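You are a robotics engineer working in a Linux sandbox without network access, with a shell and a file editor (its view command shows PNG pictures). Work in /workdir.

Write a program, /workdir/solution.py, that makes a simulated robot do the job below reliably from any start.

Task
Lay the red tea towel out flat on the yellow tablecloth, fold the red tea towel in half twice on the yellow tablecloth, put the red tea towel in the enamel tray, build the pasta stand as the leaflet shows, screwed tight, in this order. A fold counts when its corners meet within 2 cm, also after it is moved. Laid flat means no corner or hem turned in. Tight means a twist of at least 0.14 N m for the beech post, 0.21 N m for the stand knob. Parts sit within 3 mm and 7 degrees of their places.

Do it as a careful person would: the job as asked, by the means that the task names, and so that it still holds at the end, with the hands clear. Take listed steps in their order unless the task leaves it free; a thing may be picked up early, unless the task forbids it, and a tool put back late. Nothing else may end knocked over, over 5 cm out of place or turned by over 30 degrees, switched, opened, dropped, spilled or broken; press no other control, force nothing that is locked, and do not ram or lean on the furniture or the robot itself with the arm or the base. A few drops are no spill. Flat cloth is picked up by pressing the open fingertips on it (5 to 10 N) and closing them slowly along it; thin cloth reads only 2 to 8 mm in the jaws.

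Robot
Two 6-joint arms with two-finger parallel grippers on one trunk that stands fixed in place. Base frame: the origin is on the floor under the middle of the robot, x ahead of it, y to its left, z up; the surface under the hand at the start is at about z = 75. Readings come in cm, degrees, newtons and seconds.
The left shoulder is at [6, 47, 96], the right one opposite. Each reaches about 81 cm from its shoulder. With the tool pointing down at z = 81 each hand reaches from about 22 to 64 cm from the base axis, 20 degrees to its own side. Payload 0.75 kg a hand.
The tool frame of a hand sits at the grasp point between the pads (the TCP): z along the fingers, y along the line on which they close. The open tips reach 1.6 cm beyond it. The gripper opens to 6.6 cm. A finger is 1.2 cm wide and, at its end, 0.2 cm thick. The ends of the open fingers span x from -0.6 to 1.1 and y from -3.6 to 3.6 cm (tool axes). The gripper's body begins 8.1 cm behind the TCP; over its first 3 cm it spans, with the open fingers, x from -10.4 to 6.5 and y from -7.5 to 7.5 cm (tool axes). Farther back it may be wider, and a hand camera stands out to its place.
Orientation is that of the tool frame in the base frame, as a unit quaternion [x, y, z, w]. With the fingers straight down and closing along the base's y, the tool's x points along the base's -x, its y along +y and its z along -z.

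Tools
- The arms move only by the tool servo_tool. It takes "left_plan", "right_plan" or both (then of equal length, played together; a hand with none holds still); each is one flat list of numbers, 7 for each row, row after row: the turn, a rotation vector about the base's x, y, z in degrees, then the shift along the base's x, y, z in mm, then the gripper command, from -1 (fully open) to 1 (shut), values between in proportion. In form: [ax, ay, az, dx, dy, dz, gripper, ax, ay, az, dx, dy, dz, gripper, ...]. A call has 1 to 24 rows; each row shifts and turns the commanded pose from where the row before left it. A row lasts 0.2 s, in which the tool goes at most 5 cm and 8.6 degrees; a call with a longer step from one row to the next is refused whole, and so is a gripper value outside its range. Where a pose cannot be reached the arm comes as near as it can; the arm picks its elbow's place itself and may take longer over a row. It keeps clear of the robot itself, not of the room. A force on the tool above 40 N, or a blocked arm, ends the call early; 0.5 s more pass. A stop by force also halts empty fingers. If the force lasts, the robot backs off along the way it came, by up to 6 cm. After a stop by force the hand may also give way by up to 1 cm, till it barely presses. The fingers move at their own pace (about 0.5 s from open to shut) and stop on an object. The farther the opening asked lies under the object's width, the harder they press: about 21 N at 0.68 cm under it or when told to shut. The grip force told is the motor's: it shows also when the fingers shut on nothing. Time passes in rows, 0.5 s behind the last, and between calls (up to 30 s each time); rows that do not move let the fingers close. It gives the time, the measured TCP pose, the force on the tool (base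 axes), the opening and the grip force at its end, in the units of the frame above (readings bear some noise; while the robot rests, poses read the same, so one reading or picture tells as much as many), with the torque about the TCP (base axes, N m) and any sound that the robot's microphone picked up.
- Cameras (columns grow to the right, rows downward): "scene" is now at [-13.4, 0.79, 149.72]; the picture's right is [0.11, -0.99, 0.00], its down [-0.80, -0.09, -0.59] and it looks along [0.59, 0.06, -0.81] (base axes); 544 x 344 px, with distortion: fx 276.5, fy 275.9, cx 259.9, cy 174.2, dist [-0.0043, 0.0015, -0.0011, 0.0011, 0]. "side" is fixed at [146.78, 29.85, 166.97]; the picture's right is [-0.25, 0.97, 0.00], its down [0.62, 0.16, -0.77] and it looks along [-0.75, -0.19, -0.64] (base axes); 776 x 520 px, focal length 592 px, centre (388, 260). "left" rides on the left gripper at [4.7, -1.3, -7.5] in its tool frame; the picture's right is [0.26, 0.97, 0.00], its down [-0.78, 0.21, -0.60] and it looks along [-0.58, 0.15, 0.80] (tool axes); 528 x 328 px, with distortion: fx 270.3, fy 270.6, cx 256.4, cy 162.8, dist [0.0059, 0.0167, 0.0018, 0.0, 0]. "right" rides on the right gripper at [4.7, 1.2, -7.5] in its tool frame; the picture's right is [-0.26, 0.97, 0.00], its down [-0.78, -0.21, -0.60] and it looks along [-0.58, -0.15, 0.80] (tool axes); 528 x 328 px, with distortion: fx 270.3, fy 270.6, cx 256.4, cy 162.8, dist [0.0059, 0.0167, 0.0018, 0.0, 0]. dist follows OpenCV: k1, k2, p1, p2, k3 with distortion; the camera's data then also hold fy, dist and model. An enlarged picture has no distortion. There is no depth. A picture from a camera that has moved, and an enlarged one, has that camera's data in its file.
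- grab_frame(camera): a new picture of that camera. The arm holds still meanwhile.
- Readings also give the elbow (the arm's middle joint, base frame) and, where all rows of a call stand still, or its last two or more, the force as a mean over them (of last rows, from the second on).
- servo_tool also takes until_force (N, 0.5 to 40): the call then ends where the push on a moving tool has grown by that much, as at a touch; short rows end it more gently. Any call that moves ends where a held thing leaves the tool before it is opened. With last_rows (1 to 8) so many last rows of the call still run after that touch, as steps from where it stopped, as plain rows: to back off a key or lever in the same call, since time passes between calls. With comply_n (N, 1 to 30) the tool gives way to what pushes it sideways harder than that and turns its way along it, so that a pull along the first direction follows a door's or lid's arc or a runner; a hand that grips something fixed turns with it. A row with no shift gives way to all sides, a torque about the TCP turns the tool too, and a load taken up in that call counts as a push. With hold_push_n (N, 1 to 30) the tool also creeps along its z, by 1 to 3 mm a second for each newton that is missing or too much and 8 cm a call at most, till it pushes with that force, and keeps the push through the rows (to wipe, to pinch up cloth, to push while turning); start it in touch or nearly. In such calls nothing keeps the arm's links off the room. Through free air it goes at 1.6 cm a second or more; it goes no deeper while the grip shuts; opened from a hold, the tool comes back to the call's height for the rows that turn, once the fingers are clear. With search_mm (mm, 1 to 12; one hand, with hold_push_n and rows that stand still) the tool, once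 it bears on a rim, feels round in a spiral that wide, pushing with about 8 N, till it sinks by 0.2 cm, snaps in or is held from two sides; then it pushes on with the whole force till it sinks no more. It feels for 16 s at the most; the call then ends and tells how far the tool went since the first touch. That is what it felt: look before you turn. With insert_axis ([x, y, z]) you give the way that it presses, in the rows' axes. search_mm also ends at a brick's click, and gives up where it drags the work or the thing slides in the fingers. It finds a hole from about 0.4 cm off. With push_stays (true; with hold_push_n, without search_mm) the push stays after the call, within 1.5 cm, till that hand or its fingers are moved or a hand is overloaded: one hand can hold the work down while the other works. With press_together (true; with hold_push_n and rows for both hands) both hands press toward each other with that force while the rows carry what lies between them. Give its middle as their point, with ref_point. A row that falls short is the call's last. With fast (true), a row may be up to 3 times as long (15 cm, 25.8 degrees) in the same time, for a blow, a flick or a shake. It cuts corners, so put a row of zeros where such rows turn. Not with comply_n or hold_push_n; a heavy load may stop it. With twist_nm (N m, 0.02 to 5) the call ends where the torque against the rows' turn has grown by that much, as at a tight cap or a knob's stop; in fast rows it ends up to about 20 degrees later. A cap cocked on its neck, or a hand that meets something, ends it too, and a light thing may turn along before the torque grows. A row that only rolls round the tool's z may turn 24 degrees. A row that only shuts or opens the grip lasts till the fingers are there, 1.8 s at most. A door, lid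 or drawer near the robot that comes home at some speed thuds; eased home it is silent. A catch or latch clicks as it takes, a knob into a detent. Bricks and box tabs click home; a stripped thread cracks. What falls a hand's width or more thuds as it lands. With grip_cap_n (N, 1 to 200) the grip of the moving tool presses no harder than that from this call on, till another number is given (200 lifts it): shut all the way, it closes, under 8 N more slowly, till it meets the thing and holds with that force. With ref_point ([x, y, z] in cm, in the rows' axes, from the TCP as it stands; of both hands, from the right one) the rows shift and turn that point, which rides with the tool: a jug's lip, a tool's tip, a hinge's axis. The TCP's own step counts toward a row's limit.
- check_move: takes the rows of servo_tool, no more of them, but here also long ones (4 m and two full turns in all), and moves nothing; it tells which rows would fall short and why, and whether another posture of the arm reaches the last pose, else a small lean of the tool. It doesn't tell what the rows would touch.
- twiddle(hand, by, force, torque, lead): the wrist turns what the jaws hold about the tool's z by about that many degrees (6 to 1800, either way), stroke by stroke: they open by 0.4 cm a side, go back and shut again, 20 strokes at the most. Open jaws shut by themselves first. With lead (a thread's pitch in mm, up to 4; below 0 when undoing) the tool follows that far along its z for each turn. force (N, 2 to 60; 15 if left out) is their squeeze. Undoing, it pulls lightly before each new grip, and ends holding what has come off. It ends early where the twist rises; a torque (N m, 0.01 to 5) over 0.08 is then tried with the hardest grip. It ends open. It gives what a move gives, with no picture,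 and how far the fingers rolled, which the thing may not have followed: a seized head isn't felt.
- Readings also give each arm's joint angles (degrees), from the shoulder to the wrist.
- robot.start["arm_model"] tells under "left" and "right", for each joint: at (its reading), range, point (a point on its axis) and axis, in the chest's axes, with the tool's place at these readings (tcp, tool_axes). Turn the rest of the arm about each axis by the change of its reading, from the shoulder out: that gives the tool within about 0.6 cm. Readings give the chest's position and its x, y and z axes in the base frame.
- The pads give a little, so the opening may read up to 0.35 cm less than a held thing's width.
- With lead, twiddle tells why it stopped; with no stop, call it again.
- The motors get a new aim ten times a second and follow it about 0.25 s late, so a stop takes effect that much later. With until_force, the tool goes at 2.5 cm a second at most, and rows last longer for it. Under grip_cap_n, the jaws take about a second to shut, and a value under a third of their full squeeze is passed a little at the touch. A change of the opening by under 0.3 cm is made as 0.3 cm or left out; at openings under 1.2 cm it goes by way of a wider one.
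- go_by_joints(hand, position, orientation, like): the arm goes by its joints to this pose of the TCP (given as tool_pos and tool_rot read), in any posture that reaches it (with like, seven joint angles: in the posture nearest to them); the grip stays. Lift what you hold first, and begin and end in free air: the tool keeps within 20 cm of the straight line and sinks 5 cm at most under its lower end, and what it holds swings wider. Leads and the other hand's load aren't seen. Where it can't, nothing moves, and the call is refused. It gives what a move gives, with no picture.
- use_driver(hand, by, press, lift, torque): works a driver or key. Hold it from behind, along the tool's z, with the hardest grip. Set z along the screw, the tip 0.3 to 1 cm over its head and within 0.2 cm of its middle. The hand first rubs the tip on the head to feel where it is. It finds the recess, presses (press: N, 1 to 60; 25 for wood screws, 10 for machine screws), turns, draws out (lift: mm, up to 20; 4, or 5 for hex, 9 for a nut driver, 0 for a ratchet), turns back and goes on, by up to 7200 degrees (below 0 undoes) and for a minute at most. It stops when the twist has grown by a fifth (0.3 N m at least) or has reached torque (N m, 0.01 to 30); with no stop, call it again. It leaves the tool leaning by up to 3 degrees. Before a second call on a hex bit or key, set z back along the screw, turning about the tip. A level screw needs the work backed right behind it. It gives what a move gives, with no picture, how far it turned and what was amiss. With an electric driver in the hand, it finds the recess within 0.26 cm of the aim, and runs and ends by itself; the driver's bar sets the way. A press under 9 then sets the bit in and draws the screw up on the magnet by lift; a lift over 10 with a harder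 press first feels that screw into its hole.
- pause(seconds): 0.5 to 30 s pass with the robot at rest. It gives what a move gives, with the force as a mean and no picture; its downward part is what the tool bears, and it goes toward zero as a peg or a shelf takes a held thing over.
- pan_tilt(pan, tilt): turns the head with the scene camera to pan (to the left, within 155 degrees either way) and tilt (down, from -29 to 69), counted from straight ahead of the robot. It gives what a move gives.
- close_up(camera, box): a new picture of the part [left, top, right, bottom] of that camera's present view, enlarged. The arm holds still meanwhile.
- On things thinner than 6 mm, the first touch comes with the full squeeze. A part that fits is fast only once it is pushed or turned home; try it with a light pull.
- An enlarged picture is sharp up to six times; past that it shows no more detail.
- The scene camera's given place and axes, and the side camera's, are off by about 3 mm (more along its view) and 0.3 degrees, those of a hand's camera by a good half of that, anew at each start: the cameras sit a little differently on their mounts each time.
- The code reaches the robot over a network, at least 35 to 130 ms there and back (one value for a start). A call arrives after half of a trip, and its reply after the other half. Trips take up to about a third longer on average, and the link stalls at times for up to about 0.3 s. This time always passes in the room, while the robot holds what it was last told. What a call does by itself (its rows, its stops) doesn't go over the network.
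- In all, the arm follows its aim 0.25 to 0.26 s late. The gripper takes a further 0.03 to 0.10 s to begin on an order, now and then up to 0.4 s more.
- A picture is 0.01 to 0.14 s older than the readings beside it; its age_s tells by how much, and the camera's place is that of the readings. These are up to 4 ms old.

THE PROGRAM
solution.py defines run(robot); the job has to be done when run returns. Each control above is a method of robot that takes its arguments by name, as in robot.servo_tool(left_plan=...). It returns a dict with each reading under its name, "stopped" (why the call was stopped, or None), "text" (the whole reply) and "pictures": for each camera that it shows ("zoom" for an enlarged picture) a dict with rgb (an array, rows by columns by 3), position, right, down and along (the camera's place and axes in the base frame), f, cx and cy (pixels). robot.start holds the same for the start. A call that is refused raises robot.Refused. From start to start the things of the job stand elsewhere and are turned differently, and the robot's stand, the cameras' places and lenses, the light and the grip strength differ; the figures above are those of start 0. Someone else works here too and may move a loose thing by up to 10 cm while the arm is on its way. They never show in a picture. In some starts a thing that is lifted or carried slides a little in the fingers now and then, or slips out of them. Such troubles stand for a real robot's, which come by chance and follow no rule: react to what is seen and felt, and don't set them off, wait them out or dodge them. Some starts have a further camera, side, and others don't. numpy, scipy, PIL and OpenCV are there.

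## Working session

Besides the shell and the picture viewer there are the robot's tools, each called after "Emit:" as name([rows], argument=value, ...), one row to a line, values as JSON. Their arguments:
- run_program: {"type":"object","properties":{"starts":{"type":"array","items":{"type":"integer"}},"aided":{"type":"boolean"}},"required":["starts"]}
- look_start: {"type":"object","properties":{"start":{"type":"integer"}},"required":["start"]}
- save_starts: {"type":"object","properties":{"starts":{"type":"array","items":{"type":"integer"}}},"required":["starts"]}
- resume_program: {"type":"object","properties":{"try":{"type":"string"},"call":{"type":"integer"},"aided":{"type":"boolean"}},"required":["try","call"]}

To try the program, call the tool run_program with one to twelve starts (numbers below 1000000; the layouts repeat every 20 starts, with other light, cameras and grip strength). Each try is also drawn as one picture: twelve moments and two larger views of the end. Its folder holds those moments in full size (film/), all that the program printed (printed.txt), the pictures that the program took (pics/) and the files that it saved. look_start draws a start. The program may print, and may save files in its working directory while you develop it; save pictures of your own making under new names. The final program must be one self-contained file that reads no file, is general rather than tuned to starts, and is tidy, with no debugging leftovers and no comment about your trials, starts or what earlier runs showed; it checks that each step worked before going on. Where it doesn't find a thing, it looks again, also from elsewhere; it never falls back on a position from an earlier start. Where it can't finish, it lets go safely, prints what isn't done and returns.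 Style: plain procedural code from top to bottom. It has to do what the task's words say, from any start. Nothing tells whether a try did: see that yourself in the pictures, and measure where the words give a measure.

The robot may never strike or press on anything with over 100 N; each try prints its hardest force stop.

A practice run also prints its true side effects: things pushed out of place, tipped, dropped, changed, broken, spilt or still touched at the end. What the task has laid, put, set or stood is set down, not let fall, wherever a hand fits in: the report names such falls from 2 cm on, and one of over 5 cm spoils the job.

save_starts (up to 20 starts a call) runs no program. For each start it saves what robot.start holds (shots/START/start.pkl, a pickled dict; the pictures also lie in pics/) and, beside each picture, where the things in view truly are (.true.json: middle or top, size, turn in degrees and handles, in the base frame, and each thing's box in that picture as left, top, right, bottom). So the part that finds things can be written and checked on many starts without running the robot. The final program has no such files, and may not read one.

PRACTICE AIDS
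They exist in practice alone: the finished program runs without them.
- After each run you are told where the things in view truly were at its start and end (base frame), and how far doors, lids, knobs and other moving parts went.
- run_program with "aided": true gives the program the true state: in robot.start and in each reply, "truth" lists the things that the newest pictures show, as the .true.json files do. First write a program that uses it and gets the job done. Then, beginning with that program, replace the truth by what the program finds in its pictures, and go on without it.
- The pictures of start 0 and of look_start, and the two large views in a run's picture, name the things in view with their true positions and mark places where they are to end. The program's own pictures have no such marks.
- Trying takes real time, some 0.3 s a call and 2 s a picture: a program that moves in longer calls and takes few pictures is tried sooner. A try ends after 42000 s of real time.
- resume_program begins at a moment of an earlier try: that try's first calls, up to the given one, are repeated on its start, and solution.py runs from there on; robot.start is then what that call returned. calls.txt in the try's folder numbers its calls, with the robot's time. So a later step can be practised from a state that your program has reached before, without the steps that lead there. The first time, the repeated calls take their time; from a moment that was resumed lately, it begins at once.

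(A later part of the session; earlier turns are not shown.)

```bash
cd /workdir && ls src && wc -l src/*.py && cat src/core.py
```

```text
_e.py
cloth.py
core.py
dev.py
e1.py
e10.py
e11.py
e12.py
e13.py
e14.py
e15.py
e16.py
e17.py
e18.py
e19.py
e2.py
e20.py
e3.py
e4.py
e5.py
e6.py
e7.py
e8.py
e9.py
exp1.py
exp2.py
parts.py
s1.py
s2.py
s3.py
s4.py
s5.py
s6.py
s7.py
s8.py
s9.py
stand.py
towel.py
vision.py
x.py
    48 src/_e.py
    98 src/cloth.py
   404 src/core.py
    55 src/dev.py
    34 src/e1.py
    30 src/e10.py
    36 src/e11.py
    31 src/e12.py
    25 src/e13.py
    21 src/e14.py
    37 src/e15.py
    42 src/e16.py
    22 src/e17.py
    49 src/e18.py
    43 src/e19.py
    28 src/e2.py
    27 src/e20.py
    33 src/e3.py
    40 src/e4.py
    71 src/e5.py
    56 src/e6.py
    24 src/e7.py
    23 src/e8.py
    25 src/e9.py
    35 src/exp1.py
    26 src/exp2.py
   222 src/parts.py
    13 src/s1.py
     8 src/s2.py
    27 src/s3.py
     8 src/s4.py
    16 src/s5.py
    14 src/s6.py
    44 src/s7.py
    11 src/s8.py
    10 src/s9.py
   599 src/stand.py
   147 src/towel.py
   355 src/vision.py
    38 src/x.py
  2875 total
import cv2
import numpy as np
from scipy import fft
from scipy.optimize import least_squares
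from scipy.spatial import ConvexHull
from scipy.spatial.transform import Rotation

# Lengths are in cm and angles in degrees, in the base frame as the scene camera sees it.
HANDS = ("left", "right")
JOINTS = [0, 1, 3, 4, 5, 6]
UP = np.array([0.0, 0.0, 1.0])
ORIGIN = np.zeros(3)
LEVEL = np.eye(3)
TABLE = 75.0
OPEN = 6.6
TIP = 1.6
REACH = 59.5  # from the shoulder to the wrist
PLAY = np.array([0.13, 1.05, 0.36, 0.1, 0.14, 0.12])  # how far each joint trails its aim by friction
SAG = np.array([0, 1.0, 0, 0, 0, 0])  # how far each joint hangs under its aim
STIFFNESS = np.array([3.0, 10.0, 10.0, 0.7, 2.0, 0.7])  # of the joints, in N cm per square degree

S = {}  # what is known of the robot and the things


class Failed(Exception):
    """A step could not be done."""


def need(done, what):
    if not done:
        raise Failed(what)


def attempt(step, *args, tries=3):
    """Does a step, and begins it again if it fails."""
    for _ in range(tries - 1):
        try:
            return step(*args)
        except Failed as problem:
            print(f"Trying again: {problem}.")
            log('AGAIN', problem)
    return step(*args)


# ---------------------------------------------------------------- geometry

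def vec(*a):
    return np.array(a, float)


def unit(v):
    v = np.asarray(v, float)
    return v / (np.linalg.norm(v, axis=-1, keepdims=True) + 1e-12)


def norm(v):
    return float(np.linalg.norm(v))


def rot(v):
    """Rotation matrix of a rotation vector."""
    return cv2.Rodrigues(np.radians(np.asarray(v, float)))[0]


def rotvec(R):
    return Rotation.from_matrix(R).as_rotvec(degrees=True)


def turn_onto(a, b):
    """The smallest rotation that takes the direction a to b."""
    normal = np.cross(unit(a), unit(b))
    return rot(unit(normal) * angle(a, b))


def angle(a, b):
    return float(np.degrees(np.arccos(np.clip(unit(a) @ unit(b), -1, 1))))


def heading(yaw):
    return vec(np.cos(np.radians(yaw)), np.sin(np.radians(yaw)), 0)


def bearing(v):
    return float(np.degrees(np.arctan2(v[1], v[0])))


def wrap(a, period=360):
    return (a + period / 2) % period - period / 2


def at_height(p, z):
    return vec(p[0], p[1], z)


def apart(a, b):
    """Level distance."""
    return float(np.hypot(a[0] - b[0], a[1] - b[1]))


def tool(yaw, lean=0.0):
    """Fingers down, the hand camera looking toward yaw, the fingers leaning that way by lean."""
    return rot(yaw * UP) @ rot((0, -lean, 0)) @ np.diag([-1.0, 1.0, -1.0])


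# ---------------------------------------------------------------- arm model

def forward(hand, q):
    """Tool position, tool axes and Jacobian at the joint angles q, as the motors tell them."""
    m = S["model"][hand]
    R, t = LEVEL, ORIGIN
    axes, points = [], []
    for a, c, d in zip(m["axis"], m["point"], q - m["at"]):
        axes.append(R @ a)
        points.append(R @ c + t)
        turn = rot(a * d)
        R, t = R @ turn, t + R @ (c - turn @ c)
    p, axes = R @ m["tcp"] + t, np.array(axes)
    return p, R @ m["axes"], np.vstack([np.radians(np.cross(axes, p - np.array(points))).T, axes.T])


def actual(hand, q, errors=None):
    """The same for the real arm: errors holds its joint offsets, its base's shift and tilt, and its sag."""
    e = S["errors"][hand] if errors is None else errors
    upper, fore, wrist = np.sin(np.radians([q[1] + 11, q[1] + q[2], q[1] + q[2] + q[4]]))
    p, R, J = forward(hand, q + e[:6] + vec(0, e[11] * (upper + fore - 1.4) / 2, e[12] * (fore - 1), 0, e[13] * wrist, 0))
    tilt = rot((e[9], e[10], 0))
    return tilt @ (p - shoulder(hand)) + shoulder(hand) + e[6:9], tilt @ R, J


def shoulder(hand):
    return S["model"][hand]["point"][1]


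def inverse(hand, p, R, q, model=actual, stiff=0.3):
    """Joint angles near q for a tool pose, and whether they reach it."""
    low, high = S["model"][hand]["range"].T
    weight = vec(1, 1, 1, stiff, stiff, stiff)
    q = np.array(q, float)
    for _ in range(40):
        p0, R0, J = model(hand, q)
        e = np.r_[p - p0, rotvec(R @ R0.T)] * weight
        if norm(e) < 0.002:
            break
        J = J * weight[:, None]
        step = np.linalg.solve(J.T @ J + 1e-4 * np.eye(6), J.T @ e)
        q = np.clip(q + step * min(1, 20 / (abs(step).max() + 1e-9)), low + 3, high - 3)
    return q, norm(e) < 0.05


def posture(hand, p, R):
    """Joint angles with the elbow up and the wrist bent down for a tool pose, or None."""
    m = S["model"][hand]
    way = bearing(p - 20 * R[:, 2] - shoulder(hand))
    base = m["at"][0] + wrap(way - bearing(m["point"][4] - shoulder(hand))) * np.sign(m["axis"][0][2])
    seeds = [vec(base, 25, 70, 0, 70, roll) for roll in range(-150, 151, 30)]
    q, reached = inverse(hand, p, R, min(seeds, key=lambda s: norm(rotvec(forward(hand, s)[1] @ R.T))))
    return q if reached and q[2] > 18 and q[4] > 12 and abs(q[3]) < 110 else None


def setup(robot):
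    start = robot.start
    S.clear()
    S.update(robot=robot, model={}, errors={}, mount={}, lens={}, q={}, slack={}, grip={}, opening={}, force={}, sights={}, held={},
             built=[], filled=[], strays=set())
    origin, axes = vec(*start["chest position"]), np.array(start["chest axes"], float).T
    for hand in HANDS:
        m = start["arm_model"][hand]
        S["model"][hand] = dict(
            at=vec(*m["at"])[JOINTS], range=np.array(m["range"])[JOINTS],
            point=np.array(m["point"])[JOINTS] @ axes.T + origin, axis=unit(np.array(m["axis"])[JOINTS] @ axes.T),
            tcp=axes @ m["tcp"] + origin, axes=Rotation.from_matrix(axes @ np.array(m["tool_axes"]).T).as_matrix())
        S["errors"][hand], S["slack"][hand], S["sights"][hand] = np.zeros(14), np.zeros(6), []
        S["grip"][hand] = start[hand + "_opening"]
    note(start)
    S["aim"] = {hand: forward(hand, S["q"][hand])[1] for hand in HANDS}


def note(reply):
    """Keeps the readings of a reply; the joint angles are sharpened by the finer tool readings."""
    for hand in HANDS:
        if hand + "_tool_pos" in reply:
            q = vec(*reply[hand + "_joint angles"])[JOINTS]
            p, R, J = forward(hand, q)
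            e = np.r_[reply[hand + "_tool_pos"] - p, rotvec(Rotation.from_quat(reply[hand + "_tool_rot"]).as_matrix() @ R.T)]
            weight = vec(5, 5, 5, 1, 1, 1)
            J = J * weight[:, None]
            S["q"][hand] = q + np.linalg.solve(J.T @ J + np.eye(6), J.T @ (e * weight))
            S["opening"][hand] = reply[hand + "_opening"]
            S["force"][hand] = vec(*reply.get(hand + "_mean force", reply[hand + "_contact_force"]))
            S["reply"] = reply
    return reply


def track(reply, args):
    """Follows how the tools are told to stand; a stop sets the aim of both arms to where they are."""
    for hand in HANDS:
        for turn in np.reshape(args.get(hand + "_plan", []), (-1, 7))[:, :3]:
            S["aim"][hand] = rot(turn) @ S["aim"][hand]
        if reply.get("stopped"):
            S["aim"][hand], S["slack"][hand] = forward(hand, S["q"][hand])[1], np.zeros(6)
    return reply


def call(name, **args):
    return track(note(getattr(S["robot"], name)(**args)), args)


def pose(hand):
    return actual(hand, S["q"][hand])[:2]


# ---------------------------------------------------------------- moving

def row(a, b, opening, share=1.0):
    """A row of servo_tool that goes that share of the way from the aim a to the aim b."""
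    turn, shift = rotvec(b[1] @ a[1].T), 10 * (b[0] - a[0])
    return [float(v) for v in (*turn * share, *shift * share, np.clip(1 - 2 * opening / OPEN, -1, 1))]


def still(openings):
    """Rows in which only the fingers move."""
    return sum((row((ORIGIN, LEVEL), (ORIGIN, LEVEL), opening) for opening in openings), [])


def follow(ways, openings=None, rest=1, free=True, **options):
    """Takes the arms along ways, {hand: [joint angles, ...]}, in step, leading each joint by its friction.

    With free false, what an arm falls short of its way is remembered as the push that it keeps up.
    """
    S["grip"].update(openings or {})
    targets, runs, plans, size = {}, {}, {hand: [] for hand in ways}, 3 if options.get("fast") else 1
    for hand, way in ways.items():
        q, slack, run = S["q"][hand], S["slack"][hand], np.zeros(6)
        targets[hand] = [q + slack]
        for k, step in enumerate(way):
            slack = np.clip(np.clip(slack, -PLAY, PLAY) + PLAY * (step - q) / 0.03, -PLAY, PLAY)
            targets[hand] += [q + slack] * (k == 0) + [step + slack]
            q, run = step, run * (run * (step - q) >= 0) + step - q
        runs[hand] = run
    aims = {hand: [forward(hand, q) for q in qs] for hand, qs in targets.items()}
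    if all(abs(qs[1] - qs[0]).max() < 0.5 for qs in targets.values()):
        aims = {hand: poses[:1] + poses[2:] for hand, poses in aims.items()}
    for k in range(1, min(map(len, aims.values()))):
        whole = [row(poses[k - 1], poses[k], 0) for poses in aims.values()]
        n = int(max(max(norm(r[:3]) / 8.4, norm(r[3:6]) / 49) for r in whole) / size) + 1
        for hand, poses in aims.items():
            plans[hand] += row(poses[k - 1], poses[k], S["grip"][hand], 1 / n) * n
    plans = {hand + "_plan": rows + still([S["grip"][hand]] * rest) for hand, rows in plans.items()}
    for first in range(0, min(map(len, plans.values())), 24 * 7):
        reply = call("servo_tool", **{name: rows[first:first + 24 * 7] for name, rows in plans.items()}, **options)
        if reply["stopped"]:
            break
    for hand, run in runs.items():
        slack = targets[hand][-1] - S["q"][hand]
        followed = (abs(run) > 0.7) | ((S["q"][hand] - ways[hand][-1] + run) * np.sign(run) > 0.1) & (abs(run) > 0.03)
        if not reply["stopped"]:
            S["slack"][hand] = np.where(followed, PLAY * np.sign(run), np.clip(slack, -PLAY, PLAY)) if free else slack
    return reply


def lines(paths, step=3.0):
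    """Joint angles along straight lines from where the tools are through their poses, {hand: [(p, R), ...]}, in step."""
    paths = {hand: [pose(hand), *poses] for hand, poses in paths.items()}
    ways = {hand: [S["q"][hand]] for hand in paths}
    for leg in range(1, min(map(len, paths.values()))):
        legs = {hand: (*path[leg - 1], path[leg][0] - path[leg - 1][0], rotvec(path[leg][1] @ path[leg - 1][1].T)) for hand, path in paths.items()}
        n = int(max(max(norm(by) / step, norm(turn) / min(max(7.5, 1.6 * step), 4 * step)) for _, _, by, turn in legs.values())) + 1
        for hand, (p, R, by, turn) in legs.items():
            for k in range(1, n + 1):
                q, reached = inverse(hand, p + by * k / n, rot(turn * k / n) @ R, ways[hand][-1])
                if not reached and norm(actual(hand, q)[0] - p - by * k / n) > 0.7:
                    raise Failed(f"the {hand} arm does not reach {np.round(p + by).tolist()}")
                ways[hand].append(q)
    return {hand: way[1:] for hand, way in ways.items()}


def carry(paths, step=2.5, least=0.08, **options):
    """Takes what the hands hold along their paths, and tells whether they still hold it."""
    ways = lines(paths, step)
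    for _ in range(4):
        stopped = follow(ways, **options)["stopped"]
        if not stopped or min(S["opening"][hand] for hand in ways) < least:
            break
        done = int(np.argmin(sum(np.linalg.norm(np.array(way) - S["q"][hand], axis=1) for hand, way in ways.items())))
        ways = {hand: way[min(done + 1, len(way) - 1):] for hand, way in ways.items()}
    return min(S["opening"][hand] for hand in ways) >= least


def straight(hand, poses, step=3.0):
    return lines({hand: poses}, step)[hand]


def move(hand, p, R=None, step=3.0, opening=None, **options):
    R = pose(hand)[1] if R is None else R
    return follow({hand: straight(hand, [(np.array(p, float), R)], step)}, None if opening is None else {hand: opening}, **options)


def shift(hand, by, **options):
    return move(hand, pose(hand)[0] + by, **options)


def drawn_in(hand, p, R):
    """The point p, drawn level toward the shoulder as far as it takes to reach it."""
    arm = p - 20 * R[:, 2] - shoulder(hand)
    room = np.sqrt(REACH ** 2 - arm[2] ** 2)
    return p - at_height(arm, 0) * max(0, 1 - room / apart(arm, ORIGIN))


def column(hand, q, height, step):
    """Joint angles that take the tool straight up from where it is at q to height."""
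    p, R, _ = actual(hand, q)
    way = [q]
    for z in np.linspace(p[2], height, int(max(height - p[2], 0) / step + 0.9) + 1)[1:]:
        way.append(inverse(hand, drawn_in(hand, at_height(p, z), R), R, way[-1])[0])
    return way


def route(hand, p, R, height, step):
    """Joint angles that take the tool up to height, across by the joints, and down to the pose."""
    goal = posture(hand, np.array(p, float), R)
    if goal is None:
        raise Failed(f"the {hand} arm does not reach {np.round(p).tolist()}")
    way, down = column(hand, S["q"][hand], height, step), column(hand, goal, height, step)[::-1]
    q0, a, b = way[-1], actual(hand, way[-1])[0], actual(hand, down[0])[0]
    n = int(max(1.2 * norm(b - a) / step, abs(down[0] - q0).max() / (2 * step))) + 1
    for k in range(1, n + 1):
        q = q0 + (down[0] - q0) * k / n
        here, axes, _ = actual(hand, q)
        way.append(inverse(hand, at_height(here, max(here[2], a[2] + (b[2] - a[2]) * k / n)), axes, q)[0])
    return way[1:] + down[1:]


def together(ways, openings=None, **options):
    """Follows ways of unequal length."""
    n = max(map(len, ways.values()))
    return follow({hand: way + way[-1:] * (n - len(way)) for hand, way in ways.items()}, openings, **options)


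def travel(goals, height=0.0, step=4.5, opening=None, **options):
    """Takes the tools through free air, at height or above, to their poses, {hand: (p, R)}."""
    openings = None if opening is None else dict.fromkeys(goals, opening)
    reply = together({hand: route(hand, p, R, height, step) for hand, (p, R) in goals.items()}, openings, **options)
    need(not reply["stopped"], "an arm was stopped on its way")


def rise(hands, height, step=4.0, **options):
    return together({hand: column(hand, S["q"][hand], height, step) for hand in hands}, **options)


def settle(hand, p, R, within=0.06, point=ORIGIN, tries=6, along=ORIGIN):
    """Brings the tool, and most exactly its point (tool axes), to the pose against the joints' friction; errors along matter less."""
    scale = LEVEL - 0.75 * np.outer(along, along)
    for _ in range(tries):
        here, axes, J = actual(hand, S["q"][hand])
        off, turned = p + R @ point - here - axes @ point, rotvec(R @ axes.T)
        if norm(scale @ off) < within and norm(turned) < 0.6 + 3 * within:
            return True
        if norm(off) > 0.8 or norm(turned) > 2:
            move(hand, p, R, step=0.8)
            continue
        J = np.vstack([scale @ (J[:3] + np.radians(np.cross(J[3:].T, axes @ point)).T), 0.06 * J[3:]])
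        wanted, best = np.r_[scale @ off, 0.06 * turned], None
        for choice in range(1, 64):
            used = np.array([choice >> j & 1 for j in range(6)], bool)
            step = np.zeros(6)
            step[used] = np.linalg.lstsq(J[:, used], wanted, rcond=None)[0]
            doubt = 0.04 + np.maximum(0.14 - abs(step), 0) + 0.08 * abs(np.sign(step) * PLAY - S["slack"][hand])
            cost = norm(J @ step - wanted) ** 2 + norm(doubt * used * np.linalg.norm(J, axis=0)) ** 2
            if best is None or cost < best[0]:
                best = cost, step
        follow({hand: [S["q"][hand] + best[1]]})
    return False


def reach(goals, within=0.4, step=3.0, **options):
    """Moves straight to the poses, {hand: (p, R)}, and moves on if the soft joints leave a tool short of its pose."""
    for _ in range(3):
        reply = follow(lines({hand: [goal] for hand, goal in goals.items()}, step), **options)
        goals = {hand: goal for hand, goal in goals.items() if norm(pose(hand)[0] - goal[0]) > within}
        if reply["stopped"] or not goals:
            break
    return reply


def pushed(hand, way):
    """Notes that the joints are loaded by a push of the tool along way."""
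    torque = actual(hand, S["q"][hand])[2][:3].T @ unit(way)
    S["slack"][hand] = PLAY * np.clip(torque / 0.1, -1, 1)


def bias(hand, push):
    """Takes the lead out of the joints and sets their aims so that the tool pushes with that force where it is."""
    q = S["q"][hand]
    aim = q + actual(hand, q)[2][:3].T @ push / STIFFNESS
    rows = row(forward(hand, q + S["slack"][hand]), forward(hand, aim), S["grip"][hand])
    if not call("servo_tool", **{hand + "_plan": rows})["stopped"]:
        S["slack"][hand] = aim - S["q"][hand]


def grip(hand, opening, **options):
    """Moves only the fingers, and returns the opening that they reach."""
    S["grip"][hand] = opening
    call("servo_tool", **{hand + "_plan": still([opening] * 2)}, **options)
    return S["opening"][hand]
```

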